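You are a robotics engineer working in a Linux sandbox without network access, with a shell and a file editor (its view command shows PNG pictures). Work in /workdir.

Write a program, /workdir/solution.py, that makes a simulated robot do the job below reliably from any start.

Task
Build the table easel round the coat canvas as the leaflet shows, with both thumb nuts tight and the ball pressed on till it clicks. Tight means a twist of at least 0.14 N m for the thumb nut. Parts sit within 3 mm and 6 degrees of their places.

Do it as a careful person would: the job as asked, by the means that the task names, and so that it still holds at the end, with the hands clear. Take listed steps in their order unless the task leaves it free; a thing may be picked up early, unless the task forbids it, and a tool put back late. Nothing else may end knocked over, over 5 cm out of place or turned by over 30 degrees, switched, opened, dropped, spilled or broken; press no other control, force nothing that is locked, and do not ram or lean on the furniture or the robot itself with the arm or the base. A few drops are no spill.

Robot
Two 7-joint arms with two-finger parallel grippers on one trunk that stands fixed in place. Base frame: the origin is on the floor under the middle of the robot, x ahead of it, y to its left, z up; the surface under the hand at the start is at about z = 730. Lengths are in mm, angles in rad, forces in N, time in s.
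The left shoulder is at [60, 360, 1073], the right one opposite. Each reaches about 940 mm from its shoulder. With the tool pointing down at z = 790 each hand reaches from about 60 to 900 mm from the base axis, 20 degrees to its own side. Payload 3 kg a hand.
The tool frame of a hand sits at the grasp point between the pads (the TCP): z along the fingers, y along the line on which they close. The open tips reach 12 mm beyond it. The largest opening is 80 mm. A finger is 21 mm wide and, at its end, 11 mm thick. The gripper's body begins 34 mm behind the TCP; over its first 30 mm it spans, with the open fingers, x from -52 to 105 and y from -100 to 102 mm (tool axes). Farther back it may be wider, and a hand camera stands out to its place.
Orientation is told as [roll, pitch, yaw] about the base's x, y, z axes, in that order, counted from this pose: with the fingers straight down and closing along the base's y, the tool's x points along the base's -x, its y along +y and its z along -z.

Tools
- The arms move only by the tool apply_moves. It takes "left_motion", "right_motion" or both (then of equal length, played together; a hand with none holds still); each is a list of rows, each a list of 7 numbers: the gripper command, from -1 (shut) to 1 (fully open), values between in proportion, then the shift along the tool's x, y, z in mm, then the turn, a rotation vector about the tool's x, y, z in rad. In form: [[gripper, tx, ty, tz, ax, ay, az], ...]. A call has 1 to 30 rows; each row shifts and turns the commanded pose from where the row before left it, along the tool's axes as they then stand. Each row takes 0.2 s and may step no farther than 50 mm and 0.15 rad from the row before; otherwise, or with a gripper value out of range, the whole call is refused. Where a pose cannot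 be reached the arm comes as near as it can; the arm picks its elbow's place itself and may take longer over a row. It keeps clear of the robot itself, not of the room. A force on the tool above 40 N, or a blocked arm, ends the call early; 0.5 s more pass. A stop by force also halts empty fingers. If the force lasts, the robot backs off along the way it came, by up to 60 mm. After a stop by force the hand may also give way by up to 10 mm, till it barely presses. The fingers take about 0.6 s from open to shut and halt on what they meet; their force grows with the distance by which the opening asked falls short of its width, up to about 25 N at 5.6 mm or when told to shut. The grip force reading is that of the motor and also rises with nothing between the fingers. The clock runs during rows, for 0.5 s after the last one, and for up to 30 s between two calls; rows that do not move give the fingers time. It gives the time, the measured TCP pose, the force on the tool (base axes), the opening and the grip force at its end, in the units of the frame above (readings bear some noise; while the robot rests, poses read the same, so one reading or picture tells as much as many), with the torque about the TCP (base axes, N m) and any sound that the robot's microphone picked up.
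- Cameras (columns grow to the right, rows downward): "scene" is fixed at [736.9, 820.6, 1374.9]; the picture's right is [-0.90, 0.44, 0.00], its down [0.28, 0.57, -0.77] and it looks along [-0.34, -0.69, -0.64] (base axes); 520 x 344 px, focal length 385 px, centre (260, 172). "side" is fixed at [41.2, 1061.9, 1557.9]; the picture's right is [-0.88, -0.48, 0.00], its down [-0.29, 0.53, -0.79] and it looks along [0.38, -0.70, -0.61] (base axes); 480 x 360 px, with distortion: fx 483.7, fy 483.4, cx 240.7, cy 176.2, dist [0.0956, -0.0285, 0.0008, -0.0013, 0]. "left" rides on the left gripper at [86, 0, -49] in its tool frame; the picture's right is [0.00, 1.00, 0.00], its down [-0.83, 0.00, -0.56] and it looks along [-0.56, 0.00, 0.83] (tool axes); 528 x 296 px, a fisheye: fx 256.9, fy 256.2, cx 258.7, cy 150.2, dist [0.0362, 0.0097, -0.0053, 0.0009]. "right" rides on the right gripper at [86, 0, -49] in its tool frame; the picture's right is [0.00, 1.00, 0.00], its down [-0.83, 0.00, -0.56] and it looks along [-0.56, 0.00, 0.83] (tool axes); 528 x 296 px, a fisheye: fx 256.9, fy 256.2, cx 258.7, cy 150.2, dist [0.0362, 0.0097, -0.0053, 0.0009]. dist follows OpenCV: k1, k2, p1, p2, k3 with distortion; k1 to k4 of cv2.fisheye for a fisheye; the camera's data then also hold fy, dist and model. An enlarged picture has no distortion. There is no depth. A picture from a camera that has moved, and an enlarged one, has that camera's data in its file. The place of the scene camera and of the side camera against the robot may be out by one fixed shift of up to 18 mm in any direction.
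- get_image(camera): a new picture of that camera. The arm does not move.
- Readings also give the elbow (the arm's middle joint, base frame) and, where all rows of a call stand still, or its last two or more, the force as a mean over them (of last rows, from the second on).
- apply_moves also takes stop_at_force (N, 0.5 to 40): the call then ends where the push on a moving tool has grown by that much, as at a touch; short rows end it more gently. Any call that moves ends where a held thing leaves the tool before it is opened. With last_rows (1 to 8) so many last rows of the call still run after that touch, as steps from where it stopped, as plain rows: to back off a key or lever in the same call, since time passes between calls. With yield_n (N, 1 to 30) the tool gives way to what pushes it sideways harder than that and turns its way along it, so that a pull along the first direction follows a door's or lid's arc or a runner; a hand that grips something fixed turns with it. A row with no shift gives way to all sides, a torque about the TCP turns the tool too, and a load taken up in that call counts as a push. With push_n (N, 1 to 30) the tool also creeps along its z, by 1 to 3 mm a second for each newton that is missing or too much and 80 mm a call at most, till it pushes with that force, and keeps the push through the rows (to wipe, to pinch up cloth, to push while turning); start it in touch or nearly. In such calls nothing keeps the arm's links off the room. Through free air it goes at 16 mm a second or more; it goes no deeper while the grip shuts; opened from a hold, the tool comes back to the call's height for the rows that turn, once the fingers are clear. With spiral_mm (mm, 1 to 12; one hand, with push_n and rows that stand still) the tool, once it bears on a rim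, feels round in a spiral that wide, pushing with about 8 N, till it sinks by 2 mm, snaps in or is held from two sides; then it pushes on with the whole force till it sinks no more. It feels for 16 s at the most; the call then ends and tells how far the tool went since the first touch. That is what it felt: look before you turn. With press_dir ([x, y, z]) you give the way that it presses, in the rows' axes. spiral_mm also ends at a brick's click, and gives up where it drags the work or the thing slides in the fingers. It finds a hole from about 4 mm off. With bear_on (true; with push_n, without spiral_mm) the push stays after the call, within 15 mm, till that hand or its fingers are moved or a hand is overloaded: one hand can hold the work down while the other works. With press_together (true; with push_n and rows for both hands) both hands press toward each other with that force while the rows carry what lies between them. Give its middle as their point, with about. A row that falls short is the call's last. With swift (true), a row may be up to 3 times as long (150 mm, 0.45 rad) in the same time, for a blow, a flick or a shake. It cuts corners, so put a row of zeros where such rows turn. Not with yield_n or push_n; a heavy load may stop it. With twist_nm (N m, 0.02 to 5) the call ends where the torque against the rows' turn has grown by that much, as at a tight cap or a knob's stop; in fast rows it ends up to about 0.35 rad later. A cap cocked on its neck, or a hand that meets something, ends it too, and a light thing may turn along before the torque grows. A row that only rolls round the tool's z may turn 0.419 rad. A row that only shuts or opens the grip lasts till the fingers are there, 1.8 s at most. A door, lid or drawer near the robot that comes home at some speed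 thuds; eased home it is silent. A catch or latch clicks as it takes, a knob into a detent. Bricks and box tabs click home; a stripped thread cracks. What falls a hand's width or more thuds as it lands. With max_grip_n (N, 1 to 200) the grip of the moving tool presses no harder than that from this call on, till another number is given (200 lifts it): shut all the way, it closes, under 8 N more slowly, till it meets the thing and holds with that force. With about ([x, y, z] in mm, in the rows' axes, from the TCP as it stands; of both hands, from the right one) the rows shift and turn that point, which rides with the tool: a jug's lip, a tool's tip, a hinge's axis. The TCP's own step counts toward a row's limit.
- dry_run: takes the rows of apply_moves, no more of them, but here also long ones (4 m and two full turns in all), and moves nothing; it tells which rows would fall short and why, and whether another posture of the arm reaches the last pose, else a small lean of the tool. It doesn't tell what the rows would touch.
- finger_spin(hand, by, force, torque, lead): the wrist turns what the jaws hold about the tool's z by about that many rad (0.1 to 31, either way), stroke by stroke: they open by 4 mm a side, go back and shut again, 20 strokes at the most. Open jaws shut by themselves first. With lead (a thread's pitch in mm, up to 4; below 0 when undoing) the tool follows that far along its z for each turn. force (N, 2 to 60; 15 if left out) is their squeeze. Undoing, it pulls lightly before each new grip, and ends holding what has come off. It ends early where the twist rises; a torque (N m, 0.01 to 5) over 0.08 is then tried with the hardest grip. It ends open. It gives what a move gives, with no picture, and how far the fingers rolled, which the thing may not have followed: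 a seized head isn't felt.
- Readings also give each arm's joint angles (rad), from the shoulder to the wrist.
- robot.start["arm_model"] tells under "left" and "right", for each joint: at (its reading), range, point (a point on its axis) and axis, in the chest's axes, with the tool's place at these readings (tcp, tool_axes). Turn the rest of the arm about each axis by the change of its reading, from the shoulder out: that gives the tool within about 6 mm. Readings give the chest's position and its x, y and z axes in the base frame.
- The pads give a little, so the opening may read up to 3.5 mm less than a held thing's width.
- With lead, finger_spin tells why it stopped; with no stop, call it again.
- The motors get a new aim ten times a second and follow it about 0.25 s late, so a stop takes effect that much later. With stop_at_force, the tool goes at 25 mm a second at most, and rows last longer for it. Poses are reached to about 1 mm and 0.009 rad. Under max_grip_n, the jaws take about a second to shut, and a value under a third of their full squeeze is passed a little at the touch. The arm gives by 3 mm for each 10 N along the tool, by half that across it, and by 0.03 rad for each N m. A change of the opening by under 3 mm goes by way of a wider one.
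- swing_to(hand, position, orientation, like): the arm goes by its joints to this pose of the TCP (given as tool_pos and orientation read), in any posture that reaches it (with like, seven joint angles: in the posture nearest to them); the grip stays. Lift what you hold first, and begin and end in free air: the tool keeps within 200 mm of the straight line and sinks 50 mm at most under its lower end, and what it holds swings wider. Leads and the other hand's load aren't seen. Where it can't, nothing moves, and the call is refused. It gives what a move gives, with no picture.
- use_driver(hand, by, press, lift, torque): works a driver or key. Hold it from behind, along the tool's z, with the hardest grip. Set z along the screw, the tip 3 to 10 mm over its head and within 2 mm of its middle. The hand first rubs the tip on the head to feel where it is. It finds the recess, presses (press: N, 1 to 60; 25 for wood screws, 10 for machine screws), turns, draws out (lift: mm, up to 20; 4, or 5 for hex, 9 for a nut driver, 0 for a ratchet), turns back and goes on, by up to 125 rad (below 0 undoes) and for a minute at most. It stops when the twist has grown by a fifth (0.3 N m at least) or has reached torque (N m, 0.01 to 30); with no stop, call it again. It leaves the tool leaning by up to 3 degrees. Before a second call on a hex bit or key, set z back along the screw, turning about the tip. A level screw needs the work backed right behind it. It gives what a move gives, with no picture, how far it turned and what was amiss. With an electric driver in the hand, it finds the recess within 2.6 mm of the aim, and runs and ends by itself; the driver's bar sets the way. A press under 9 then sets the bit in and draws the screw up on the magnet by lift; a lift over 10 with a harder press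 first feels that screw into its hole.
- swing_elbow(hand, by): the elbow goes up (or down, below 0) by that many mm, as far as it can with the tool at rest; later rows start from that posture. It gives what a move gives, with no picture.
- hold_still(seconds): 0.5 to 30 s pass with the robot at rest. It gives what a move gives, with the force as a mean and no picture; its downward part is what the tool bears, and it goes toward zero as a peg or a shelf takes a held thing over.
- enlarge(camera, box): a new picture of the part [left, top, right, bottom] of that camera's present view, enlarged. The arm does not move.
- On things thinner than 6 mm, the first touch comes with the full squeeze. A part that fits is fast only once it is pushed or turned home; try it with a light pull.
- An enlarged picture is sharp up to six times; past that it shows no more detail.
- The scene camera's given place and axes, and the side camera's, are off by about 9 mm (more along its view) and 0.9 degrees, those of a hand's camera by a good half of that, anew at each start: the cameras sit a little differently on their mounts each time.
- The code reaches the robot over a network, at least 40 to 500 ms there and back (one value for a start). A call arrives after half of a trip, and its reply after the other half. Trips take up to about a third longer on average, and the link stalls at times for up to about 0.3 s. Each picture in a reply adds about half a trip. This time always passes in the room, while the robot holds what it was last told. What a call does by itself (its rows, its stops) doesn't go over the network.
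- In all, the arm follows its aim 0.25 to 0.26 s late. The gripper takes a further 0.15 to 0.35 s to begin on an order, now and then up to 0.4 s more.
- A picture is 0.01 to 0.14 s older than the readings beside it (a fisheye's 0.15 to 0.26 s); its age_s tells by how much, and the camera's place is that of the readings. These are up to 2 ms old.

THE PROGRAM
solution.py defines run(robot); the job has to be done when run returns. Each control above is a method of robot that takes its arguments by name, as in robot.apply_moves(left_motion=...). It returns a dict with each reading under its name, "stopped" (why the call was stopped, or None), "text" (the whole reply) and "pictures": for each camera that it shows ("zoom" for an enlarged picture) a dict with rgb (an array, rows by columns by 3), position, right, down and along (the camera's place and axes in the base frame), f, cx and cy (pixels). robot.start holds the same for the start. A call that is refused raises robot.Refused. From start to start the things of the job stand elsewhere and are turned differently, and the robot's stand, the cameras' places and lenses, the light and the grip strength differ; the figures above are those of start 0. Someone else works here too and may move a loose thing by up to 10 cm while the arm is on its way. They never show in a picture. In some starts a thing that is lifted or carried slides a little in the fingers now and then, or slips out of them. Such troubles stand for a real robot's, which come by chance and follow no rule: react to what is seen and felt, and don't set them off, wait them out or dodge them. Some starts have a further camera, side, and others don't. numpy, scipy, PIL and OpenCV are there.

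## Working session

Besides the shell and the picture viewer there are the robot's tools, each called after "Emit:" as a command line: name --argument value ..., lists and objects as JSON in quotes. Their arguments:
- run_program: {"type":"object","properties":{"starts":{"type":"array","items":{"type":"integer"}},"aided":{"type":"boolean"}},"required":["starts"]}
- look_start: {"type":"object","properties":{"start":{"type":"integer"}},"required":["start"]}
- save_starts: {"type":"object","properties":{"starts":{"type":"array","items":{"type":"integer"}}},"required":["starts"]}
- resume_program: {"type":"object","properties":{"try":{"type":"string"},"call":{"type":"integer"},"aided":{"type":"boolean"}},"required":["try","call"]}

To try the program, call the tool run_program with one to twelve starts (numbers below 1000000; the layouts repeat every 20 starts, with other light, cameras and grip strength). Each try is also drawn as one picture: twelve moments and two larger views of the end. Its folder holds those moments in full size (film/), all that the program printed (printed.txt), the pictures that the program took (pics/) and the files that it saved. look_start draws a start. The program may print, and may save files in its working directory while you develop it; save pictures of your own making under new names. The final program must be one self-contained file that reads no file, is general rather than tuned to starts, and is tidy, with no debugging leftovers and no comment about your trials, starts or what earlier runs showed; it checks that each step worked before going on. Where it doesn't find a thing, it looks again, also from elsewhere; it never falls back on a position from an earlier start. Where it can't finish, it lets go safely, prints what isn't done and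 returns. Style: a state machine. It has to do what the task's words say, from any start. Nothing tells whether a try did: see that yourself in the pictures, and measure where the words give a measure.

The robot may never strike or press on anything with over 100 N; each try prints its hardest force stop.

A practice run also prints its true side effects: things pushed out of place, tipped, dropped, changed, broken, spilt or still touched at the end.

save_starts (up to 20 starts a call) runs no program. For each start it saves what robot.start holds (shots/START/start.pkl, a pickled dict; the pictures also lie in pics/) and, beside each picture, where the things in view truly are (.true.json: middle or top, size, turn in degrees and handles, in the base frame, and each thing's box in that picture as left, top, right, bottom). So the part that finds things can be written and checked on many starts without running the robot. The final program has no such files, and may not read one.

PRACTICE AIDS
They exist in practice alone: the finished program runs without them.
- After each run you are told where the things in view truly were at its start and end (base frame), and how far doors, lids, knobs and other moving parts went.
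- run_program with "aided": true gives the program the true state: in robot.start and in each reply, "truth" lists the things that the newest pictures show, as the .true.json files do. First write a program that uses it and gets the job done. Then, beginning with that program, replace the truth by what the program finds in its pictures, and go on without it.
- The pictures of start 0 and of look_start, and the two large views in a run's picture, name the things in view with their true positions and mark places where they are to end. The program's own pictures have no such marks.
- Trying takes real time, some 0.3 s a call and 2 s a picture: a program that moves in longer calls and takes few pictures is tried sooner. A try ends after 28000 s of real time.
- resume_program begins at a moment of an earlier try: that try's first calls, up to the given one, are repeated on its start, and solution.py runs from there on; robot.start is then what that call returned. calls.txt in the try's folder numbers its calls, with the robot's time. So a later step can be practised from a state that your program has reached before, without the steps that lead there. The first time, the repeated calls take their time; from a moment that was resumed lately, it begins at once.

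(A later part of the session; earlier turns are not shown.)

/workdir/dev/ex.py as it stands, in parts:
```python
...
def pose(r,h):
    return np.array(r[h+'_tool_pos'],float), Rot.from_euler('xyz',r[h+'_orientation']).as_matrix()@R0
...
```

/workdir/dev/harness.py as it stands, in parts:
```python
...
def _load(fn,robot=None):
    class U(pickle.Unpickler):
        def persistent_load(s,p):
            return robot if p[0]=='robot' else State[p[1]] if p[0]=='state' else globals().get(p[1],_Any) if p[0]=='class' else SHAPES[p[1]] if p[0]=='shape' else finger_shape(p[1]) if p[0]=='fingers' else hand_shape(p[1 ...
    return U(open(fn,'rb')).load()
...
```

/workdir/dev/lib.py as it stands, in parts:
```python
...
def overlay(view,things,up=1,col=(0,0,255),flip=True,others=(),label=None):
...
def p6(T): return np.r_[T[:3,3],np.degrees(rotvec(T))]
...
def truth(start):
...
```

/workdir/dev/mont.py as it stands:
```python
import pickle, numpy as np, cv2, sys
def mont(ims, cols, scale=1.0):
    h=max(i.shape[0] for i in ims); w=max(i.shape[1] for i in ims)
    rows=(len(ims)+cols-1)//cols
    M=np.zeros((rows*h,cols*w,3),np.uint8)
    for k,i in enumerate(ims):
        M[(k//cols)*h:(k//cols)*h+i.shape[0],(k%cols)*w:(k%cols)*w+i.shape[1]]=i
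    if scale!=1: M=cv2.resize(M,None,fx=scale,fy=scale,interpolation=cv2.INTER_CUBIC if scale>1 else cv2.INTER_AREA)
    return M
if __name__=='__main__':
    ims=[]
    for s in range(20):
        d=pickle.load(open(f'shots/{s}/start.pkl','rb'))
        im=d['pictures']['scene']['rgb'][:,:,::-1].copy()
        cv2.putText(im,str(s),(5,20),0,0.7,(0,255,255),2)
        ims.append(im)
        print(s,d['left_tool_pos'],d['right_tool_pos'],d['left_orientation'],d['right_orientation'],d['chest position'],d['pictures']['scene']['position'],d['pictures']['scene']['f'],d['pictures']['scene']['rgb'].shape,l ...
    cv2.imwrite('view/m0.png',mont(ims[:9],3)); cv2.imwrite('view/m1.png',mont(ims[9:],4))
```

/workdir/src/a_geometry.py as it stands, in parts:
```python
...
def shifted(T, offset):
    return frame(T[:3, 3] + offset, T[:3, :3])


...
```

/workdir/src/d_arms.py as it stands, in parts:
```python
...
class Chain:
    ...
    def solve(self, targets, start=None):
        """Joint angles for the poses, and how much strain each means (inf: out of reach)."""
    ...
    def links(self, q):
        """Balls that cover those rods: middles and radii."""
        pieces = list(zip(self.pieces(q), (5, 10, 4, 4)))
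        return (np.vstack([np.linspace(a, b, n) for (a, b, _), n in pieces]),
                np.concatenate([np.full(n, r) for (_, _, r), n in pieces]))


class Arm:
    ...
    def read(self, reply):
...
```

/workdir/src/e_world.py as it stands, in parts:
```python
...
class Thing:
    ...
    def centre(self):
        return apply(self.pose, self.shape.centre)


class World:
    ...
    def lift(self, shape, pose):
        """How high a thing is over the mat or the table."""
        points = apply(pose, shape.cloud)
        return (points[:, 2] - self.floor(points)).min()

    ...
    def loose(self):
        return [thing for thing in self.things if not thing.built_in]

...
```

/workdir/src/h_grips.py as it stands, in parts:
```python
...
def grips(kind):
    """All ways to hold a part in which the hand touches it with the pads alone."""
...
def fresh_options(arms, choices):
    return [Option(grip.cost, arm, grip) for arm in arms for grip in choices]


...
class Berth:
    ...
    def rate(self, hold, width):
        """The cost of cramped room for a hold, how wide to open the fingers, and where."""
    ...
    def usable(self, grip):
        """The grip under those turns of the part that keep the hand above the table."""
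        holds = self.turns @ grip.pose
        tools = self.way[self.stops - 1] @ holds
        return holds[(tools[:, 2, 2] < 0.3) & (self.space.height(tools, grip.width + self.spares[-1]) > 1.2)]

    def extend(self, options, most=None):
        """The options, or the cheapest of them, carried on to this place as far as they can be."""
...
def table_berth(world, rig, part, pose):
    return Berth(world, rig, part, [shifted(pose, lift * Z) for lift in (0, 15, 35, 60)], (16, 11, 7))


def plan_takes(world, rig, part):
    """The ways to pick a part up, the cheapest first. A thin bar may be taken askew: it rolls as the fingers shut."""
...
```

```bash
cd /workdir && cat src/g_scout.py; cat build.py; ls dev; cat dev/lib.py; cat dev/t_plan.py; cat dev/lg.sh; cat dev/ed.py
```

```text
# ---------------------------------------------------------------------------
# Looking about with the hands' cameras
# ---------------------------------------------------------------------------

LOOSE = ('upright', 'upright', 'peg', 'peg', 'ledge', 'rail', 'nut', 'nut', 'mast', 'clamp', 'ball',
         'drawer', 'pot', 'brush')
CANVAS_STAND = frame((130, -275, 0))                   # on the mat
# Where the cameras stand over the mat, for each hand.
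STATIONS = (((-240, 170), (-10, 170), (-130, -40)), ((-240, -300), (-10, -310), (-130, -140)))


def direction(azimuth, elevation):
    """From a thing toward a viewer; azimuth 0 is the robot's side of it (degrees)."""
    a, e = azimuth * DEG, elevation * DEG
    return np.array([-np.cos(a) * np.cos(e), np.sin(a) * np.cos(e), np.sin(e)])


def outline_points(thing):
    return apply(thing.pose, thing.shape.cloud[::1 + len(thing.shape.cloud) // 40])


class Scout:
    """Finds the things on the table and keeps their poses up to date."""

    def __init__(self, rig, world):
        self.rig, self.world = rig, world
        self.box = None
        self.sweeps = 0

    def take_turn(self, arm):
        """Send the other arm out of the way."""
        park(self.world, self.rig.other(arm))
        return arm

    def nearer_arm(self, point):
        return min(self.rig.arms, key=lambda arm: np.linalg.norm(arm.chain.points[1] - point))

    def first_look(self):
        """Find the mat from high up."""
        world, views = self.world, []
        for arm in self.rig.arms:
            arm.move(shifted(arm.pose, 60 * Z), pace=20)
        for ahead, aside in ((400, 260), (500, 340), (300, 200)):
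            for arm in self.rig.arms[::-1]:
                travel(world, arm, frame((ahead, 0, TABLE_HEIGHT + 500) + aside * arm.outward, TOOL_DOWN)
                       @ turn(0.1 * Y))
            for arm, y in itertools.product(self.rig.arms, (-260, 260)):
                views.append(arm.picture(arm.pose[:3, 3] * (1, 1, 0) + (220, y, TABLE_HEIGHT), 900))
            pose = find_mat(views)
            if pose is not None:
                world.mat = world.add('mat', pose)
                world.add('room', pose)
                return views
        raise Trouble('the work mat is not in sight')

    def sweep(self):
        """Pictures of the whole table, from other places each time."""
        views, phase = [], 2.4 * self.sweeps
        stray = 70 * min(self.sweeps, 1) * np.array([np.cos(phase), np.sin(phase)])
        self.sweeps += 1
        for arm, stations in zip(self.rig.arms, STATIONS):
            self.take_turn(arm)
            for station in stations:
                pose = frame(apply(self.world.mat.pose, (*(station + stray), 400)) + 86 * X, TOOL_DOWN) @ turn(0.12 * Y)
                inward = unit((arm.chain.points[1] - pose[:3, 3]) * (1, 1, 0))
                choices = [shifted(pose, d * inward) for d in range(0, 400, 15)]
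                pose = choices[np.argmin(np.maximum(arm.chain.solve(np.array(choices))[1], 1.0))]
                if try_travel(self.world, arm, pose):
                    views += [arm.picture(pose[:3, 3] + (50, y, -400), 470) for y in (-170, 170)]
        return views

    def table_area(self):
        return apply(self.world.mat.pose, (70, -110, 0)), (300, 560)

    def find_prints(self, views):
        """Set out the room, the leaflet and the canvas anew round the mat; tells whether they were seen."""
        world, mat = self.world, self.world.mat.pose
        canvas = self.find_canvas(views, mat @ CANVAS_STAND)
        if canvas is None:
            return False
        world.things = [thing for thing in world.things if thing.kind not in ('room', 'leaflet', 'canvas')]
        world.add('room', mat)
        world.add('leaflet', find_print('leaflet', views, mat @ frame((240, 0, -MAT_THICKNESS)), (72, 150, 21))[1])
        world.add('canvas', canvas)
        return True

    @staticmethod
    def find_canvas(views, expected):
        for reach in ((6, 6, 0), (126, 126, 45)):
            score, pose = find_print('canvas', views, expected, reach)
            if score > 0.5:
                return pose
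        return None

    def box_views(self, arm):
        """Pictures of the box from all round, which tell how the camera sits on the hand."""
        views = []
        for azimuth, elevation, distance in ((-60, 50, 270), (-75, 30, 180), (0, 30, 270), (0, 55, 160), (75, 30, 180),
                                             (60, 50, 270), (0, 84, 270)):
            wish = direction(azimuth, elevation)
            if go_and_see(self.world, arm, outline_points(self.box), distance,
                          lambda directions: 3 * np.linalg.norm(directions - wish, axis=1), but=[self.box]):
                views.append(arm.picture(self.box.centre, 290))
        return views

    def survey(self):
        """Find everything, and calibrate the cameras on it."""
        world = self.world
        first, views = self.first_look(), []
        for _ in range(3):
            views += self.sweep()
            calibrate([world.mat], views, (16, 12, 10, 8, 6, 4, 3, 2))
            for view in first:
                view.correct()
            found = self.find_prints(views + first) and find_parts(
                world, ['box'], views + first, world.screens(), *self.table_area())
            note('fixed', p6(world.mat.pose), found and len(found), len(views))  # dev
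            if found:
                break
            snap('fixed', views + first, [(SHAPES['mat'], world.mat.pose)])  # dev
        else:
            raise Trouble('the box or the canvas is not in sight')
        self.box = world.add('box', level(found[0][1]))
        for arm in self.rig.arms[::-1]:
            views += self.box_views(self.take_turn(arm))
        calibrate([world.mat, self.box], views, (10, 8, 6, 5, 4, 3, 3, 2, 2, 1.5))
        self.find_prints(views)
        self.add_found(views, *self.table_area())
        sturdy = [part for part in world.loose() if MATERIAL.get(part.kind) == 'beech']
        calibrate([world.mat, self.box, *sturdy], views, (3, 2, 2, 1.5, 1, 1))
        self.search_blind_spots(views)

    def missing(self):
        return list((Counter(LOOSE) - Counter(thing.kind for thing in self.world.things)).elements())

    def add_found(self, views, middle, half):
        for kind, pose in find_parts(self.world, self.missing(), views, self.world.screens(), middle, half):
            self.world.add(kind, pose)

    def search_blind_spots(self, views):
        """While parts are missing, look at the places that the views show worst."""
        world, (middle, half) = self.world, self.table_area()
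        spots = middle + [(x, y, 0) for x in range(-half[0], half[0], 20) for y in range(-half[1], half[1], 20)]
        reach = np.min([np.linalg.norm(spots - arm.chain.points[1], axis=1) for arm in self.rig.arms], 0)
        spots = spots[world.on_table(spots) & (reach < 900)] + 6 * Z
        spots = spots[~screened(middle + 1e5 * Z, spots, self.world.screens())]
        shown = np.linalg.norm(spots - self.box.centre, axis=1) / 400
        for _ in range(4):
            if not self.missing():
                return
            for view in views:
                seen = view.contains(view.project(spots), 10) & ~view.hidden(spots, self.world.screens())
                shown += seen * unit(view.eye - spots)[:, 2] ** 2
            patch = np.linalg.norm(spots - spots[shown.argmin()], axis=1) < 80
            shown[patch] += 1.5
            views = self.look_round(spots[patch], 300, 260)
            self.add_found(views, spots[patch].mean(0), (130, 130))

    def look_round(self, points, size, distance, but=()):
        """Two pictures of some points, from well separated directions if the hand gets there."""
        views, middle = [], points.mean(0)
        arm = self.take_turn(self.nearer_arm(middle))

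        def dislike(directions):
            cost = 0.4 * np.abs(directions[:, 2] - (0.9 if views else 0.62))
            return cost + sum(5 * np.maximum(directions @ unit(view.eye - middle) - 0.62, 0) for view in views)

        for _ in range(2):
            if go_and_see(self.world, arm, points, distance, dislike, but, elevations=(84, 68, 54, 41)):
                views.append(arm.picture(middle, size))
        return views

    def inspect(self, part):
        """Look closely at a loose part and renew its pose; gives the views, or None if it is gone."""
        radius = part.shape.radius
        views = self.look_round(outline_points(part), 2 * radius + 50, max(170, 2.6 * radius), [part])
        if part.kind == 'canvas':
            pose = self.find_canvas(views, part.pose)
            found = [] if pose is None else [('canvas', pose)]
        else:
            kinds = ['peg', 'nut'] if MATERIAL[part.kind] == 'brass' else [part.kind]
            others = self.world.screens(part)
            found = [(kind, lay_flat(self.world, kind, pose, views, others)) for kind, pose in
                     find_parts(self.world, kinds, views, others, part.centre, (radius + 30,) * 2, part)]
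        if not found:
            return None
        before = part.centre
        part.kind, part.pose = found[0]
        return views if np.linalg.norm(part.centre - before) < 15 else self.inspect(part)

    def look_for(self, part):
        """Forget where a part was, and search round that place."""
        self.world.things.remove(part)
        middle = np.r_[part.centre[:2], self.world.floor(part.centre)]
        patch = middle + [(x, y, 10) for x in range(-90, 91, 45) for y in range(-90, 91, 45)]
        self.add_found(self.look_round(patch, 420, 330), middle, (190, 190))

    def find_box(self):
        """The box's pose, searched for round its last place."""
        middle = self.box.pose[:3, 3]
        patch = middle + [(x, y, 30) for x in (-130, 0, 130) for y in (-130, 0, 130)]
        views = self.look_round(patch, 560, 420, self.world.standing())
        others = [(part.shape, part.pose) for part in self.world.loose()]
        for _, pose in find_parts(self.world, ['box'], views, others, middle, (220, 220), self.box):
            return level(shifted(pose, (middle[2] - pose[2, 3]) * Z))
        raise Trouble('the box is not in sight')

    def find(self, kind, near):
        """A loose part of a kind, freshly seen, with the views of it."""
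        swept = False
        for _ in range(6):
            parts = [part for part in self.world.loose() if part.kind == kind]
            if parts:
                part = min(parts, key=lambda part: np.linalg.norm(part.centre - near))
                views = self.inspect(part)
                if not views:
                    self.look_for(part)
                elif part.kind == kind:
                    return part, views
            elif not swept:
                swept, views = True, self.sweep()
                self.add_found(views, *self.table_area())
                self.search_blind_spots(views)
        raise Trouble(f'no {kind} is in sight')
"""build.py -> final solution.py ; build.py dev [key=value ...] -> with harness (stop=regex, resume=ckfile, state=, script=)"""
import glob,sys,json,re,os
text='\n\n'.join(open(f).read() for f in sorted(glob.glob('/workdir/src/*.py')))
if sys.argv[1:]:
    text+='\n\n'+open('/workdir/dev/harness.py').read(); cfg={'resume':{}}
    for a in sys.argv[2:]:
        k,v=a.split('=',1)
        if k=='resume':
            run,pat=v.split(':'); f=sorted(glob.glob(f'/workdir/runs/{run}*/ck/*{pat}*'))
            f=f[0]; cfg['resume'][re.search(r'start(\d+)',f).group(1)]=f; print('try',f.split('/')[3],'call',int(os.path.basename(f).split('_')[0]),os.path.basename(f))
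        else: cfg[k]='/workdir/'+v if k=='script' else v
    json.dump(cfg,open('/workdir/dev/cfg.json','w'))
else: text=''.join(l for l in text.splitlines(True) if not l.rstrip().endswith('# dev'))
compile(text,'solution.py','exec')
open('/workdir/solution.py','w').write(text)
print(len(text.splitlines()),'lines')
__pycache__
cal008.pkl
cfg.json
collect.py
ed.py
ex.py
harness.py
l16.pkl
lg.sh
lib.py
meas.py
meas2.py
mont.py
r16.pkl
showlog.py
t1.py
t_cal.py
t_close.py
t_dims.py
t_hole.py
t_plan.py
t_search.py
x_fine.py
x_meet.py
x_probe.py
x_swing.py
x_touch.py
x_track.py
x_yield.py
import glob,pickle,sys,time
sys.path.insert(0,'/workdir/dev')
from mont import mont
for _f in sorted(glob.glob('/workdir/src/*.py')): exec(compile(open(_f).read(),_f,'exec'))
np.set_printoptions(precision=2,suppress=True,linewidth=160)
def overlay(view,things,up=1,col=(0,0,255),flip=True,others=(),label=None):
    im=view.rgb[:,:,::-1].copy()
    if up!=1: im=cv2.resize(im,None,fx=up,fy=up,interpolation=cv2.INTER_CUBIC)
    for sh,T in things:
        p,px,n=visible_edges(sh,T,view,others)
        for q in px: cv2.circle(im,tuple(int(round(((v+0.5)*up-0.5)*16)) for v in q),14,col,-1,cv2.LINE_AA,4)
    if flip: im=im[::-1,::-1].copy()
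    if label: cv2.putText(im,label,(5,20),0,0.6,(0,255,255),2)
    return im
def p6(T): return np.r_[T[:3,3],np.degrees(rotvec(T))]
def edge_report(sh,T,views,reach=1.2):
    """per straight edge: 3D offset of the real edge from the model's"""
    acc={}
    for v in views:
        p,px,n=visible_edges(sh,T,v)
        if not len(p): continue
        sc=v.scale(apply(T,sh.centre)); off,st=nearest_edges(v,px,n,reach*sc)
        r=pixel_rates(v,apply(T,p),n)@T[:3,:3]/sc
        for i in range(len(p)):
            j=np.flatnonzero((sh.points==p[i]).all(1))
            if not len(j): continue
            t=np.abs(sh.tangents[j[0]])
            if t.max()<0.99999: continue
            key=tuple('*' if t[a]>0.5 else round(float(p[i,a]),1) for a in range(3))
            acc.setdefault(key,[]).append((*r[i],off[i]/sc,st[i]))
    out=[]
    for k,a in sorted(acc.items(),key=lambda x:str(x[0])):
        a=np.array(a)
        if a[:,4].sum()<5: continue
        s=robust_step(a[:,:3],a[:,3],a[:,4],0.25,np.eye(3)*0.3,np.zeros(3))
        out.append('('+' '.join('*' if k[i]=='*' else f'{k[i]:g}{s[i]:+.1f}' for i in range(3))+')')
    print(' '.join(out))
NAMES={'upright':'easel upright','ledge':'easel ledge','rail':'head rail','mast':'easel mast','drawer':'pencil drawer','clamp':'canvas clamp','ball':'ball finial','peg':'brass peg','nut':'thumb nut','pot':'blue water pot','brush':'short red brush','box':'easel box','canvas':'coat canvas'}
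def load_world(run):
    T,C=pickle.load(open(run+'/world.pkl','rb')); w=World()
    for k,P in T: w.add(k,P)
    w.mat=w.things[0]; cams={}
    for s,(o,st) in zip(SIDES,C): cams[s]=Camera(); cams[s].offset=o; cams[s].stretch=st
    return w,cams
def load_views(run,cams=None):
    out=[]; cams=cams or {s:Camera() for s in SIDES}
    for tag,side,p,arms in pickle.load(open(run+'/log.pkl','rb')):
        v=View(p,cams[side]); v.side=side; v.tag=tag
        v.screens=[((finger_shape if s==side else hand_shape)(round(o)),T) for s,(T,o) in zip(SIDES,arms)]
        out.append(v)
    return out
def vs_truth(s,kind,P):
    c=apply(P,SHAPES[kind].centre)
    t=min([t for t in truth(s) if t['name']==NAMES[kind]],key=lambda t:np.linalg.norm(t['centre']-c))
    return c-t['centre'],np.degrees(np.arccos((P[:3,:3]@(Y if kind=='brush' else Z))[2])),t['tilt']
import json,os
def truth(start):
    out=[]
    for f in ('side','left','right','scene'):
        fn=f'/workdir/shots/{start%20}/pics/000_{f}.true.json'
        if os.path.exists(fn):
            for t in json.load(open(fn))['things']:
                if not any(t['name']==o['name'] and t['centre']==o['centre'] for o in out): out.append(t)
    return out

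LIE=rot(np.pi/2*X)
def kit(b):
    def lying(kind,c): return Thing(kind,frame(b+c,LIE)@frame(-SHAPES[kind].centre))
    return [Thing('mat',frame(b+(-47.5,0,0))),Thing('box',frame(b)),lying('upright',(-172.5,237,15)),lying('upright',(-120.5,237,15)),lying('mast',(87.5,236,17)),Thing('canvas',frame(b+(82.5,-275,0))),Thing('brush',frame(b+(5.5,-225,13)))]
def true_box(start):
    b=np.array([t for t in truth(start) if t['name']=='easel upright'][0]['centre'],float); u=[t['centre'] for t in truth(start) if t['name']=='easel upright']
    b=np.array([np.round((min(x[0] for x in u)+172.5-537.5)/50)*50+537.5,u[0][1]-237,738]); return b
_p6=p6
exec(compile(open('/workdir/dev/harness.py').read(),'harness','exec'))
def note(*a): print(*a)
def snap(*a,**k): pass
def ck(run,pat): return _load(sorted(glob.glob(f'/workdir/runs/{run}*/ck/*{pat}*'))[0])
def snapped(run,pat): return _load(sorted(glob.glob(f'/workdir/runs/{run}*/snap/*{pat}*.pkl'))[0])
def sub_fit(sh,T,views,sel,reach=1.5,radial=None,others=()):
    """3D shift (+ radius change) of the selected edge points"""
    d=np.zeros(4)
    for reach in (2.0,1.2,0.8,0.6):
        J=[];r=[];w=[]
        for v in views:
            p,px,n=visible_edges(sh,T,v,others)
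            k=sel(p)
            if k.sum()<3: continue
            p=p[k]; n=n[k]; rad=radial(p) if radial else 0*p
            W=apply(T,p+d[:3]+d[3]*rad); px=v.project(W); sc=v.scale(W.mean(0))
            off,st=nearest_edges(v,px,n,max(reach*sc,1.5)); ra=pixel_rates(v,W,n)@T[:3,:3]/sc
            J.append(np.c_[ra,(ra*rad).sum(1)]); r.append(off/sc); w.append(st)
        if not J: return None
        d=d+robust_step(np.vstack(J),np.concatenate(r),np.concatenate(w),0.4*reach,np.eye(4)*0.15,d)
    return d.round(2),sum(len(x) for x in r)
def all_views(run,lo=0,hi=9999,tags=('ALIGN','CONFIRM','VERIFY','nut')):
    out=[]
    cks=sorted(glob.glob(f'/workdir/runs/{run}*/ck/*'))
    for f in sorted(glob.glob(f'/workdir/runs/{run}*/snap/*.pkl')):
        n=int(os.path.basename(f)[:4])
        if lo<=n<=hi and any(t in f for t in tags):
            views,th=_load(f); b=_load([c for c in cks if int(os.path.basename(c)[:4])>=n][0])
            for v in views:
                v.side=0 if len(v.screens[0][0].solids)==8 else 1; v.n=n
                v.others=[(t.shape,t.pose) for t in b.world.things if t.kind not in('mat','room','box','leaflet')]
            out+=views
    return out

def crop(v,things,P,k=9,h=220,others=()):
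    k=k/v.scale(P); im=overlay(v,things,up=k,flip=False,others=others); c=(v.project(P)*k).astype(int)
    return np.pad(im,((h,h),(h,h),(0,0)))[c[1]:c[1]+2*h,c[0]:c[0]+2*h][::-1,::-1]
exec(open('/workdir/dev/lib.py').read())
cv2.setNumThreads(1)
class FakeRobot:
    def __init__(s,st): s.start=pickle.load(open(f'/workdir/shots/{st}/start.pkl','rb'))
def flat(w,part):
    if part.kind=='canvas': return
    up=part.pose[2,:3]
    c=[u for u in (*np.eye(3),*-np.eye(3)) if u@up>0.96] 
    if c and part.kind!='clamp':
        T=nudge(part.pose,part.centre,np.r_[0,0,0,rotvec(swing(part.pose[:3,:3]@c[0],Z))])
        p=apply(T,part.shape.vertices); lift=(p[:,2]-w.floor(p)).min()
        part.pose=shifted(T,-lift*Z) if lift<4 else T
def show(w,rig,box,only=None):
    E=Easel(w,box)
    for st in STEPS:
        parts=[t for t in w.loose() if t.kind==st.kind]; place=box.pose@st.place
        if not parts: print('  no',st.kind); E.parts[st.name]=Thing(st.kind,place); continue
        part=min(parts,key=lambda t:np.linalg.norm(t.centre-place[:3,3])); flat(w,part)
        if not only or st.kind in only:
            G=grips(st.kind); t1=time.time()
            takes=plan_takes(w,rig,part); t2=time.time()
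            r=plan_route(w,rig,part,takes,E.berth(rig,st,part))
            if r:
                L=r.option; p=L.before
                print(f'  {st.name:15s} {len(takes):3d} {t2-t1:.0f}+{time.time()-t2:.0f}s {r.by[:4]} {p.arm.side[0]} {p.cost:.1f}/{L.cost:.1f} at',p.grip.pose[:3,3].round(0),'z',p.tool[:3,2].round(1),'-> z',L.tool[:3,2].round(1),'x',L.tool[:3,0].round(1),L.stop,flush=True)
            else: print(f'  {st.name:15s} {len(takes)} {time.time()-t1:.1f}s NONE',part.pose[:3,2],flush=True)
        part.pose=place; part.built_in=True; E.parts[st.name]=part
if __name__=='__main__':
  for s in sys.argv[1:]:
    if ':' in s:
        b=ck(*s.split(':')); w,rig,box=b.world,b.rig,b.scout.box
    else: w,cams=load_world(f'runs/009_start{s}'); rig=Rig(FakeRobot(s)); box=[t for t in w.things if t.kind=='box'][0]
    print('start',s,box.pose[:3,3]); show(w,rig,box)
#!/bin/bash
# lg.sh RUN [grep-pattern] [width]: compact log
f=/workdir/runs/$1/log.txt; [ -f $f ] || f=$(ls /workdir/runs/$1*/log.txt)
sed -e 's/array(//g; s/\])/]/g; s/np.float64//g; s/  */ /g; s/\[ /[/g; s/ \]/]/g; s/ cpu.*//; s/ [0-9]*s\]/]/; s/\b0\./\./g' $f | grep -E "${2:-.}" | cut -c1-${3:-230}
def sub(fn,a,b,n=1):
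    fn='/workdir/src/'+fn if '/' not in fn else fn
    s=open(fn).read(); assert s.count(a)>=1,(fn,a[:60]); open(fn,'w').write(s.replace(a,b) if n==0 else s.replace(a,b,n))
def cut(fn,a,b,new):
    """replace from the start of a up to (not including) b; b=None: to the end"""
    fn='/workdir/src/'+fn if '/' not in fn else fn
    s=open(fn).read(); i=s.index(a); j=len(s) if b is None else s.index(b,i+1); open(fn,'w').write(s[:i]+new+s[j:])
```

```bash
cd /workdir && cat dev/harness.py; for s in 0 1 2 3 5 10 12 15; do echo "=== $s"; dev/lg.sh 030_start$s 'TROUBLE' 200 | uniq -c | head -5; done; grep -h -i "refus" runs/030_start{1,2,12}/replies.txt runs/029*/replies.txt | cut -c1-400 | head
```

```text
import resource,pickle,json,os,sys,time,types,traceback,glob
np.set_printoptions(precision=2,suppress=True,linewidth=200)
_D=types.SimpleNamespace(n=0,clock=0.0,log=None,stop=None,t0=time.time(),last=None)
def p6(T): return np.r_[T[:3,3],np.degrees(rotvec(T))].round(2)
def note(*a):
    a=[tuple(round(float(y),2) for y in x) if isinstance(x,tuple) and all(isinstance(y,(int,float,np.number)) for y in x) else round(float(x),2) if isinstance(x,(float,np.floating)) else x for x in a]
    with open('log.txt','a') as f: print(f'[{_D.n} {_D.clock:.0f}s]',*a,file=f)
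def snap(tag,views,things,others=()):
    ims=[]
    for view in views:
        im=view.rgb[:,:,::-1].copy()
        for sh,T in things:
            for q in visible_edges(sh,T,view,[o for o in others if o[1] is not T])[1]: cv2.circle(im,tuple(int(round(v*16)) for v in q),14,(0,0,255),-1,cv2.LINE_AA,4)
        ims.append(cv2.resize(im[::-1,::-1],(528,528)))
    if ims:
        os.makedirs('snap',exist_ok=True); cv2.imwrite(f'snap/{_D.n:04d}_{tag}.jpg',np.hstack(ims),[1,92])
        for v in views: v._cache={}
        _dump((views,[(next(k for k,s in SHAPES.items() if s is sh),T) for sh,T in things if any(s is sh for s in SHAPES.values())]),f'snap/{_D.n:04d}_{tag}.pkl')
class _Spy:
    def __init__(s,robot): s._r=robot; s.Refused=robot.Refused; s.start=robot.start
    def __getattr__(s,name):
        f=getattr(s._r,name)
        def call(**k):
            _D.n+=1
            if time.time()-_D.t0>_D.real+200: print('capped'); raise _Stop()
            try: r=f(**k)
            except s.Refused as e: note('REFUSED',name,e); raise
            _D.clock=r.get('clock',_D.clock); _D.last=r
            with open('replies.txt','a') as o:
                print(_D.n,name,{a:(f'{len(b)} rows' if a.endswith('motion') else b) for a,b in k.items()},' | '.join(l for l in r.get('text','').split('\n') if not any(w in l for w in('elbow','chest'))),file=o)
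            return r
        return call
class _P(pickle.Pickler):
    def persistent_id(s,o):
        if isinstance(o,_Spy): return ('robot',)
        if isinstance(o,State): return ('state',o.name)
        if isinstance(o,type) and globals().get(o.__name__) is o and o.__module__==State.__module__: return ('class',o.__name__)
        if isinstance(o,Shape):
            for k,v in SHAPES.items():
                if v is o: return ('shape',k)
            if len(o.solids)==8: return ('fingers',int(round(2*(np.abs(o.solids[0][:,1]).max()-12))))
            if len(o.solids)==len(hand_boxes(10)[0]): return ('hand',int(round(2*np.abs(o.solids[0][:,1]).min())))
        return None
class _Any:
    def __new__(c,*a): return object.__new__(c)
def _dump(o,fn):
    with open(fn,'wb') as f: _P(f).dump(o)
def _load(fn,robot=None):
    class U(pickle.Unpickler):
        def persistent_load(s,p):
            return robot if p[0]=='robot' else State[p[1]] if p[0]=='state' else globals().get(p[1],_Any) if p[0]=='class' else SHAPES[p[1]] if p[0]=='shape' else finger_shape(p[1]) if p[0]=='fingers' else hand_shape(p[1])
    return U(open(fn,'rb')).load()
class _Stop(Exception): pass
def checkpoint(b):
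    os.makedirs('ck',exist_ok=True); name=b.step.name.replace(' ','_') if b.step else '-'
    for v in b.views or (): v._cache={}
    st=b.rig.start; b.rig.start=None; _dump(b,f'ck/{_D.n:04d}_{name}_{b.state.name}.pkl'); b.rig.start=st
    note('==',name,b.state.name,f'cpu {time.process_time():.0f} real {time.time()-_D.t0:.0f} mem {resource.getrusage(0).ru_maxrss//1000}')
    if _D.clock>_D.cap or time.time()-_D.t0>_D.real: print('capped'); raise _Stop()
    if _D.stop and re.search(_D.stop,f'{name} {b.state.name}') and _D.n>_D.n0: raise _Stop()
import re,ctypes
def _one_thread():
        for n in ('scipy_openblas_set_num_threads64_','scipy_openblas_set_num_threads'):
            try: getattr(ctypes.CDLL(l),n)(1)
            except Exception: pass
_one_thread()
def run(robot):
    cv2.setNumThreads(1)
    cfg=json.load(open('/workdir/dev/cfg.json')); _D.stop=cfg.get('stop'); _D.cap=float(cfg.get('cap',2600)); _D.real=float(cfg.get('real',4000)); spy=_Spy(robot); _D.n0=0
    try:
        if robot.start.get('clock',1)>0.5:
            start=re.search(r'start(\d+)',os.getcwd()).group(1); fn=cfg['resume'][start]
            b=_load(fn,spy); _D.n=_D.n0=int(os.path.basename(fn).split('_')[0]); note('resumed',fn)
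            for k in [k for k,v in vars(b).items() if hasattr(Builder,k) or isinstance(v,_Any)]: delattr(b,k)
            for k,v in vars(Builder(types.SimpleNamespace(start=pickle.load(open(f'/workdir/shots/{int(start)%20}/start.pkl','rb'))))).items():
                if k not in vars(b): setattr(b,k,v)
            if cfg.get('state'): b.state=State[cfg['state']]
        else: b=Builder(spy)
        start=re.search(r'start(\d+)',os.getcwd()).group(1)
        if cfg.get('skip'+start): STEPS[:]=[s for s in STEPS if not re.search(cfg['skip'+start],s.name)]
        if cfg.get('script'): exec(open(cfg['script']).read(),{**globals(),'b':b})
        else: b.run(); checkpoint(b)
    except _Stop: print('stopped as asked')
    except Exception: note(traceback.format_exc()); print(traceback.format_exc()[-600:])
=== 0
      1 [87] TROUBLE the left arm finds no clear way
      1 [94] TROUBLE the left arm finds no clear way
      1 [101] TROUBLE the left arm finds no clear way
      1 [108] TROUBLE the left arm finds no clear way
      1 [115] TROUBLE the left arm finds no clear way
=== 1
      1 [219] TROUBLE the brush cannot be gripped where it lies
      1 [227] TROUBLE the brush cannot be gripped where it lies
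      1 [233] TROUBLE the brush cannot be gripped where it lies
      1 [239] TROUBLE the brush cannot be gripped where it lies
      1 [245] TROUBLE the brush cannot be gripped where it lies
=== 2
      1 [187] TROUBLE the left arm did not get there: it fell short
      1 [266] TROUBLE swing_to was refused: it found no way there; nothing moved
      1 [268] TROUBLE swing_to was refused: it found no way there; nothing moved
      1 [270] TROUBLE swing_to was refused: it found no way there; nothing moved
      1 [271] TROUBLE swing_to was refused: it found no way there; nothing moved
=== 3
      1 [187] TROUBLE the right peg cannot be gripped where it lies
      1 [196] TROUBLE the right peg cannot be gripped where it lies
      1 [205] TROUBLE the right peg cannot be gripped where it lies
      1 [214] TROUBLE the right peg cannot be gripped where it lies
      1 [223] TROUBLE the right peg cannot be gripped where it lies
=== 5
     12 [197] TROUBLE the left arm finds no clear way
=== 10
      1 [208] TROUBLE the right peg cannot be gripped where it lies
      1 [217] TROUBLE the right peg cannot be gripped where it lies
      1 [223] TROUBLE the right peg cannot be gripped where it lies
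      1 [229] TROUBLE the right peg cannot be gripped where it lies
      1 [235] TROUBLE the right peg cannot be gripped where it lies
=== 12
      1 [99] TROUBLE swing_to was refused: it found no way there; nothing moved
      1 [100] TROUBLE swing_to was refused: it found no way there; nothing moved
      1 [101] TROUBLE swing_to was refused: it found no way there; nothing moved
      1 [102] TROUBLE swing_to was refused: it found no way there; nothing moved
      1 [103] TROUBLE swing_to was refused: it found no way there; nothing moved
=== 15
      1 [215] TROUBLE the right peg cannot be gripped where it lies
      1 [224] TROUBLE the right peg cannot be gripped where it lies
      1 [234] TROUBLE the right peg cannot be gripped where it lies
      1 [244] TROUBLE the right peg cannot be gripped where it lies
      1 [254] TROUBLE the right peg cannot be gripped where it lies
```

View /workdir/start0/pics/000_scene.png

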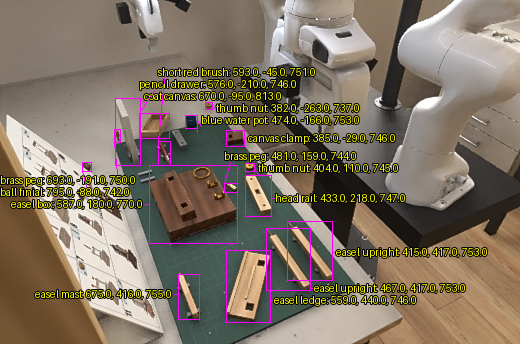

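```bash
cd /workdir && cat > /tmp/a.py <<'E'
exec(open('/workdir/dev/lib.py').read())
cv2.setNumThreads(1)
for run,kind in (('030_start3','peg'),('030_start10','peg'),('030_start15','peg'),('030_start1','brush')):
    f=sorted(glob.glob(f'/workdir/runs/{run}/ck/*{kind}_RECOVER*'))[0]
    b=_load(f); w,rig=b.world,b.rig
    print(run,os.path.basename(f),'box',p6(b.easel.box.pose),'mat',p6(w.mat.pose))
    for t in w.things:
        if t.kind in (kind,'canvas','leaflet'): print('   ',t.kind,t.centre,t.pose[:3,2],t is b.part)
    for part in [t for t in w.loose() if t.kind==kind]:
        t0=time.time()
        takes=plan_takes(w,rig,part)
        berth=b.easel.berth(rig,b.step,part)
        leaves=berth.extend(fresh_options(rig.arms,grips(kind)))
        print('  part',part.centre,'takes',len(takes),[(t.arm.side[0],round(t.cost,1)) for t in takes[:4]],'leaves',len(leaves),[(t.arm.side[0],round(t.cost,1)) for t in leaves[:4]],'of',len(grips(kind)), time.time()-t0)
E
python3 /tmp/a.py
```

```text
030_start3 0187_right_peg_RECOVER.pkl box [637.36 128.96 738.08   0.     0.    -0.01] mat [589.19 129.08 738.01  -0.     0.     0.05]
    leaflet [904.48 158.11 862.15] [-0. -0.  1.] False
    canvas [ 719.96 -146.28  813.29] [-0.  0.  1.] False
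    peg [ 806.98 -104.17  749.51] [-0.  0.  1.] True
    peg [399.38 -22.84 748.76] [-0.    0.01  1.  ] False
  part [ 806.98 -104.17  749.51] takes 5 [('r', np.float64(1.4)), ('r', np.float64(1.9)), ('r', np.float64(2.3)), ('r', np.float64(2.5))] leaves 172 [('r', np.float64(0.8)), ('r', np.float64(0.9)), ('r', np.float64(0.9)), ('l', np.float64(1.0))] of 344 9.585463762283325
  part [399.38 -22.84 748.76] takes 176 [('r', np.float64(0.1)), ('r', np.float64(0.1)), ('l', np.float64(0.1)), ('l', np.float64(0.1))] leaves 172 [('r', np.float64(0.8)), ('r', np.float64(0.9)), ('r', np.float64(0.9)), ('l', np.float64(1.0))] of 344 9.536168575286865
030_start10 0208_right_peg_RECOVER.pkl box [687.84  80.96 737.95   0.     0.     0.06] mat [639.57  80.06 737.76  -0.     0.     0.07]
    leaflet [948.24 155.11 861.78] [ 0. -0.  1.] False
    canvas [ 770.32 -195.41  812.5 ] [-0.  0.  1.] False
    peg [457.86 -31.91 748.85] [-0.  0.  1.] False
    peg [ 806.57 -227.91  744.28] [-0.97 -0.25 -0.  ] True
  part [457.86 -31.91 748.85] takes 176 [('l', np.float64(0.1)), ('r', np.float64(0.1)), ('r', np.float64(0.2)), ('r', np.float64(0.2))] leaves 172 [('r', np.float64(1.0)), ('r', np.float64(1.0)), ('l', np.float64(1.1)), ('r', np.float64(1.1))] of 344 10.530600309371948
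  part [ 806.57 -227.91  744.28] takes 0 [] leaves 172 [('r', np.float64(1.0)), ('r', np.float64(1.0)), ('l', np.float64(1.1)), ('r', np.float64(1.1))] of 344 7.585597038269043
030_start15 0215_right_peg_RECOVER.pkl box [736.92 130.62 737.81   0.     0.     0.07] mat [688.76 130.11 737.49  -0.     0.     0.1 ]
    leaflet [1009.69   96.73  861.89] [-0. -0.  1.] False
    canvas [ 820.15 -145.13  811.86] [-0.  0.  1.] False
    peg [848.38  42.16 744.18] [ 0.47 -0.88 -0.  ] True
    peg [ 749.26 -229.69  738.01] [ 0.63 -0.75 -0.2 ] False
  part [848.38  42.16 744.18] takes 0 [] leaves 167 [('r', np.float64(0.8)), ('r', np.float64(0.8)), ('r', np.float64(0.8)), ('r', np.float64(0.8))] of 344 8.114319086074829
  part [ 749.26 -229.69  738.01] takes 0 [] leaves 167 [('r', np.float64(0.8)), ('r', np.float64(0.8)), ('r', np.float64(0.8)), ('r', np.float64(0.8))] of 344 7.888750791549683
030_start1 0219_brush_RECOVER.pkl box [738.49 -20.17 737.53   0.    -0.     0.01] mat [689.91 -20.83 737.29  -0.     0.     0.15]
    leaflet [1000.98   37.44  861.68] [-0. -0.  1.] False
    canvas [ 820.98 -296.09  812.28] [-0.  0.  1.] False
    brush [ 744.12 -245.1   748.82] [-0.02  0.    1.  ] True
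  part [ 744.12 -245.1   748.82] takes 0 [] leaves 118 [('l', np.float64(0.5)), ('r', np.float64(0.5)), ('r', np.float64(0.5)), ('l', np.float64(0.5))] of 74 4.6311585903167725
```

```bash
cd /workdir && python3 - <<'E'
exec(open('/workdir/dev/lib.py').read())
ims=[]
for run,kind in (('030_start3','peg'),('030_start10','peg'),('030_start15','peg'),('030_start1','brush')):
    f=sorted(glob.glob(f'/workdir/runs/{run}/ck/*{kind}_RECOVER*'))[0]
    b=_load(f)
    for v in b.views: ims.append(cv2.resize(overlay(v,[(b.part.shape,b.part.pose)],label=run),(400,400)))
cv2.imwrite('/tmp/m.png',np.vstack([np.hstack(ims[:4]),np.hstack(ims[4:8])]))
for s in (3,10,15):
    for t in truth(s):
        if t['name'] in('brass peg','coat canvas'): print(s,t['name'],t['centre'],t.get('tilt'),t.get('turn'))
E
ls runs/030_start15 runs/030_start15/film | head -40
```

```text
3 brass peg [807.0, -103.0, 750.0] 0 None
3 brass peg [400.0, -22.0, 750.0] 0 None
3 coat canvas [720.0, -145.0, 813.0] 0 None
10 brass peg [458.0, -32.0, 750.0] 0 None
10 brass peg [808.0, -232.0, 744.0] 90 None
10 coat canvas [770.0, -195.0, 813.0] 0 None
15 brass peg [749.0, -228.0, 739.0] 99 None
15 brass peg [849.0, 41.0, 745.0] 90 None
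15 coat canvas [820.0, -145.0, 813.0] 0 None
runs/030_start15:
calls.txt
ck
film
film.png
log.txt
pics
printed.txt
replies.txt
snap
solution.py

runs/030_start15/film:
00_0s.png
01_24s.png
02_50s.png
03_76s.png
04_129s.png
05_164s.png
06_200s.png
07_251s.png
08_316s.png
09_394s.png
10_465s.png
11_566s.png
```

View /tmp/m.png

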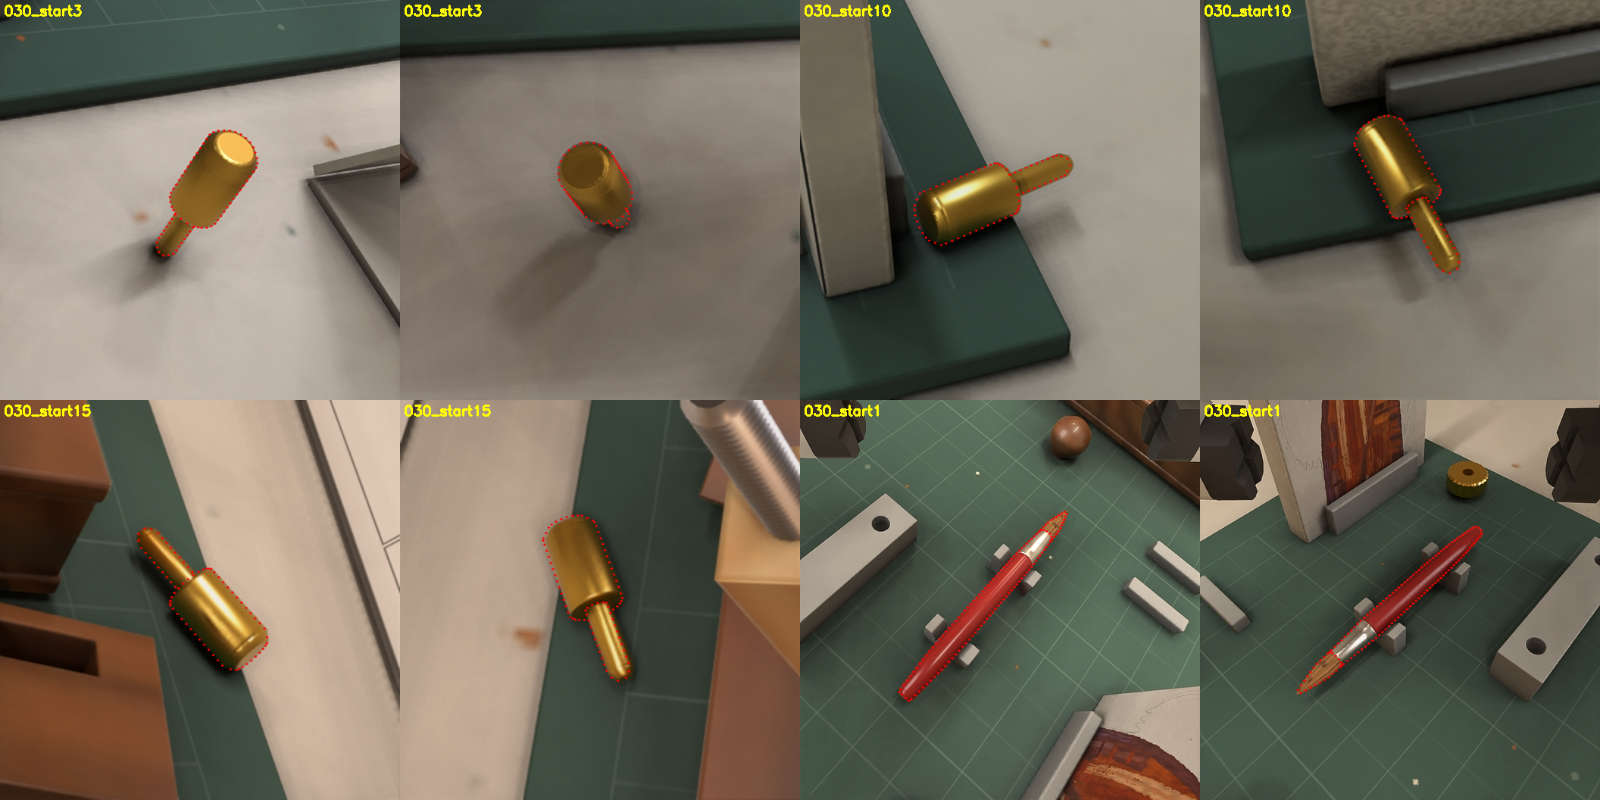

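```bash
cd /workdir && cat > /tmp/a.py <<'E'
exec(open('/workdir/dev/lib.py').read())
cv2.setNumThreads(1)
for run,kind in (('030_start3','peg'),('030_start10','peg'),('030_start15','peg')):
    f=sorted(glob.glob(f'/workdir/runs/{run}/ck/*{kind}_RECOVER*'))[0]
    b=_load(f); w,rig=b.world,b.rig
    for part in [t for t in w.loose() if t.kind==kind and t.centre[0]>700]:
        B=table_berth(w,rig,part,part.pose)
        print(run,part.centre,'lift',w.lift(part.shape,part.pose), 'near',[(t.kind,t.centre.round(0)) for t in w.things if np.linalg.norm(t.centre-part.centre)<150 and t is not part])
        H=[(g,h) for g in grips(kind) for h in B.usable(g)]
        tools=np.array([part.pose@h for g,h in H])
        arm=rig.arms[1]
        q,s=arm.chain.solve(tools); q2,s2=arm.chain.solve(np.array([shifted(T,60*Z) for T in tools]),q)
        r=np.array([B.rate(h,g.width)[0] for g,h in H])
        print('  usable',len(H),'ik',np.isfinite(s).sum(),'ik lifted',np.isfinite(s+s2).sum(),'room',np.isfinite(r).sum(),'both',np.isfinite(r+s).sum(),np.isfinite(r+s+s2).sum())
        for i in np.argsort(r+s)[:6]:
            if np.isfinite(r[i]+s[i]): print('    ',round(r[i],1),round(s[i],1),round(s2[i],1),round(H[i][0].cost,1),'z',tools[i][:3,2],'x',tools[i][:3,0],'links',round(B.space.links(q[i],arm)),q[i])
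        for i in np.argsort(r)[:5]:
            if np.isfinite(r[i]): print('   r',round(r[i],1),round(s[i],1),'z',tools[i][:3,2],'x',tools[i][:3,0],q[i])
E
python3 /tmp/a.py
```

```text
030_start3 [ 806.98 -104.17  749.51] lift -0.004192297644408427 near [('canvas', array([ 720., -146.,  813.])), ('clamp', array([ 786., -190.,  742.]))]
  usable 2032 ik 1023 ik lifted 1015 room 59 both 11 11
     0.3 0.0 0.0 2.2 z [ 0.17  0.01 -0.98] x [0.98 0.07 0.17] links 13 [ 0.34  1.1  -0.01  1.16 -0.06  0.71 -2.83]
     0.4 0.0 0.0 1.1 z [ 0.17  0.01 -0.98] x [0.98 0.07 0.17] links 12 [ 0.34  1.11 -0.01  1.15 -0.06  0.71 -2.83]
     0.5 0.0 0.0 0.4 z [ 0.17  0.01 -0.98] x [0.98 0.07 0.17] links 9 [ 0.34  1.11 -0.01  1.15 -0.06  0.71 -2.83]
     0.5 0.0 0.0 2.2 z [ 0.17  0.01 -0.98] x [0.98 0.07 0.17] links 8 [ 0.34  1.12 -0.01  1.15 -0.06  0.71 -2.83]
     0.7 0.0 0.0 0.2 z [ 0.17  0.01 -0.98] x [0.98 0.07 0.17] links 6 [ 0.34  1.12 -0.01  1.14 -0.06  0.71 -2.83]
     0.7 0.0 0.0 1.0 z [ 0.17  0.01 -0.98] x [0.98 0.07 0.17] links 6 [ 0.34  1.12 -0.01  1.14 -0.06  0.71 -2.83]
   r 0.0 inf z [-0.16 -0.06 -0.98] x [ 0.93  0.32 -0.17] [ 0.57  1.41 -0.65  0.65  0.66  1.37  2.05]
   r 0.0 inf z [-0.16 -0.06 -0.98] x [ 0.93  0.32 -0.17] [ 0.56  1.42 -0.65  0.63  0.65  1.37  2.05]
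   r 0.1 inf z [-0.16 -0.06 -0.98] x [ 0.93  0.32 -0.17] [ 0.57  1.4  -0.65  0.66  0.66  1.37  2.05]
   r 0.1 inf z [ 0. -0. -1.] x [0.94 0.33 0.  ] [ 0.72  1.52 -1.04  0.75  1.13  1.26  2.05]
   r 0.1 inf z [-0.58  0.5  -0.64] x [-0.49  0.42  0.77] [-0.29  0.91  0.49  1.69  0.13  1.2   0.87]
030_start10 [ 806.57 -227.91  744.28] lift 0.17399672227793417 near [('canvas', array([ 770., -195.,  812.])), ('brush', array([ 692., -145.,  750.]))]
  usable 155 ik 109 ik lifted 109 room 0 both 0 0
030_start15 [848.38  42.16 744.18] lift 0.3476742697057489 near [('box', array([737., 131., 769.])), ('upright', array([776.,  80., 861.])), ('clamp', array([799.,  -1., 749.]))]
  usable 218 ik 1 ik lifted 1 room 3 both 0 0
   r 1.6 inf z [-0.14 -0.07 -0.99] x [-0.87 -0.46  0.15] [ 0.47  1.19 -0.    0.93 -0.    1.16 -0.02]
   r 1.8 inf z [-0.21 -0.11 -0.97] x [-0.86 -0.46  0.24] [ 0.47  1.66 -0.    0.13 -0.    1.93 -0.02]
   r 1.8 inf z [-0.14 -0.07 -0.99] x [-0.87 -0.46  0.15] [ 0.48  0.25 -0.    2.61 -0.    0.09 -0.02]
030_start15 [ 749.26 -229.69  738.01] lift -1.183369370195578 near [('canvas', array([ 820., -145.,  812.])), ('pot', array([ 635., -232.,  748.])), ('brush', array([742., -94., 750.]))]
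  usable 29 ik 25 ik lifted 25 room 0 both 0 0
```

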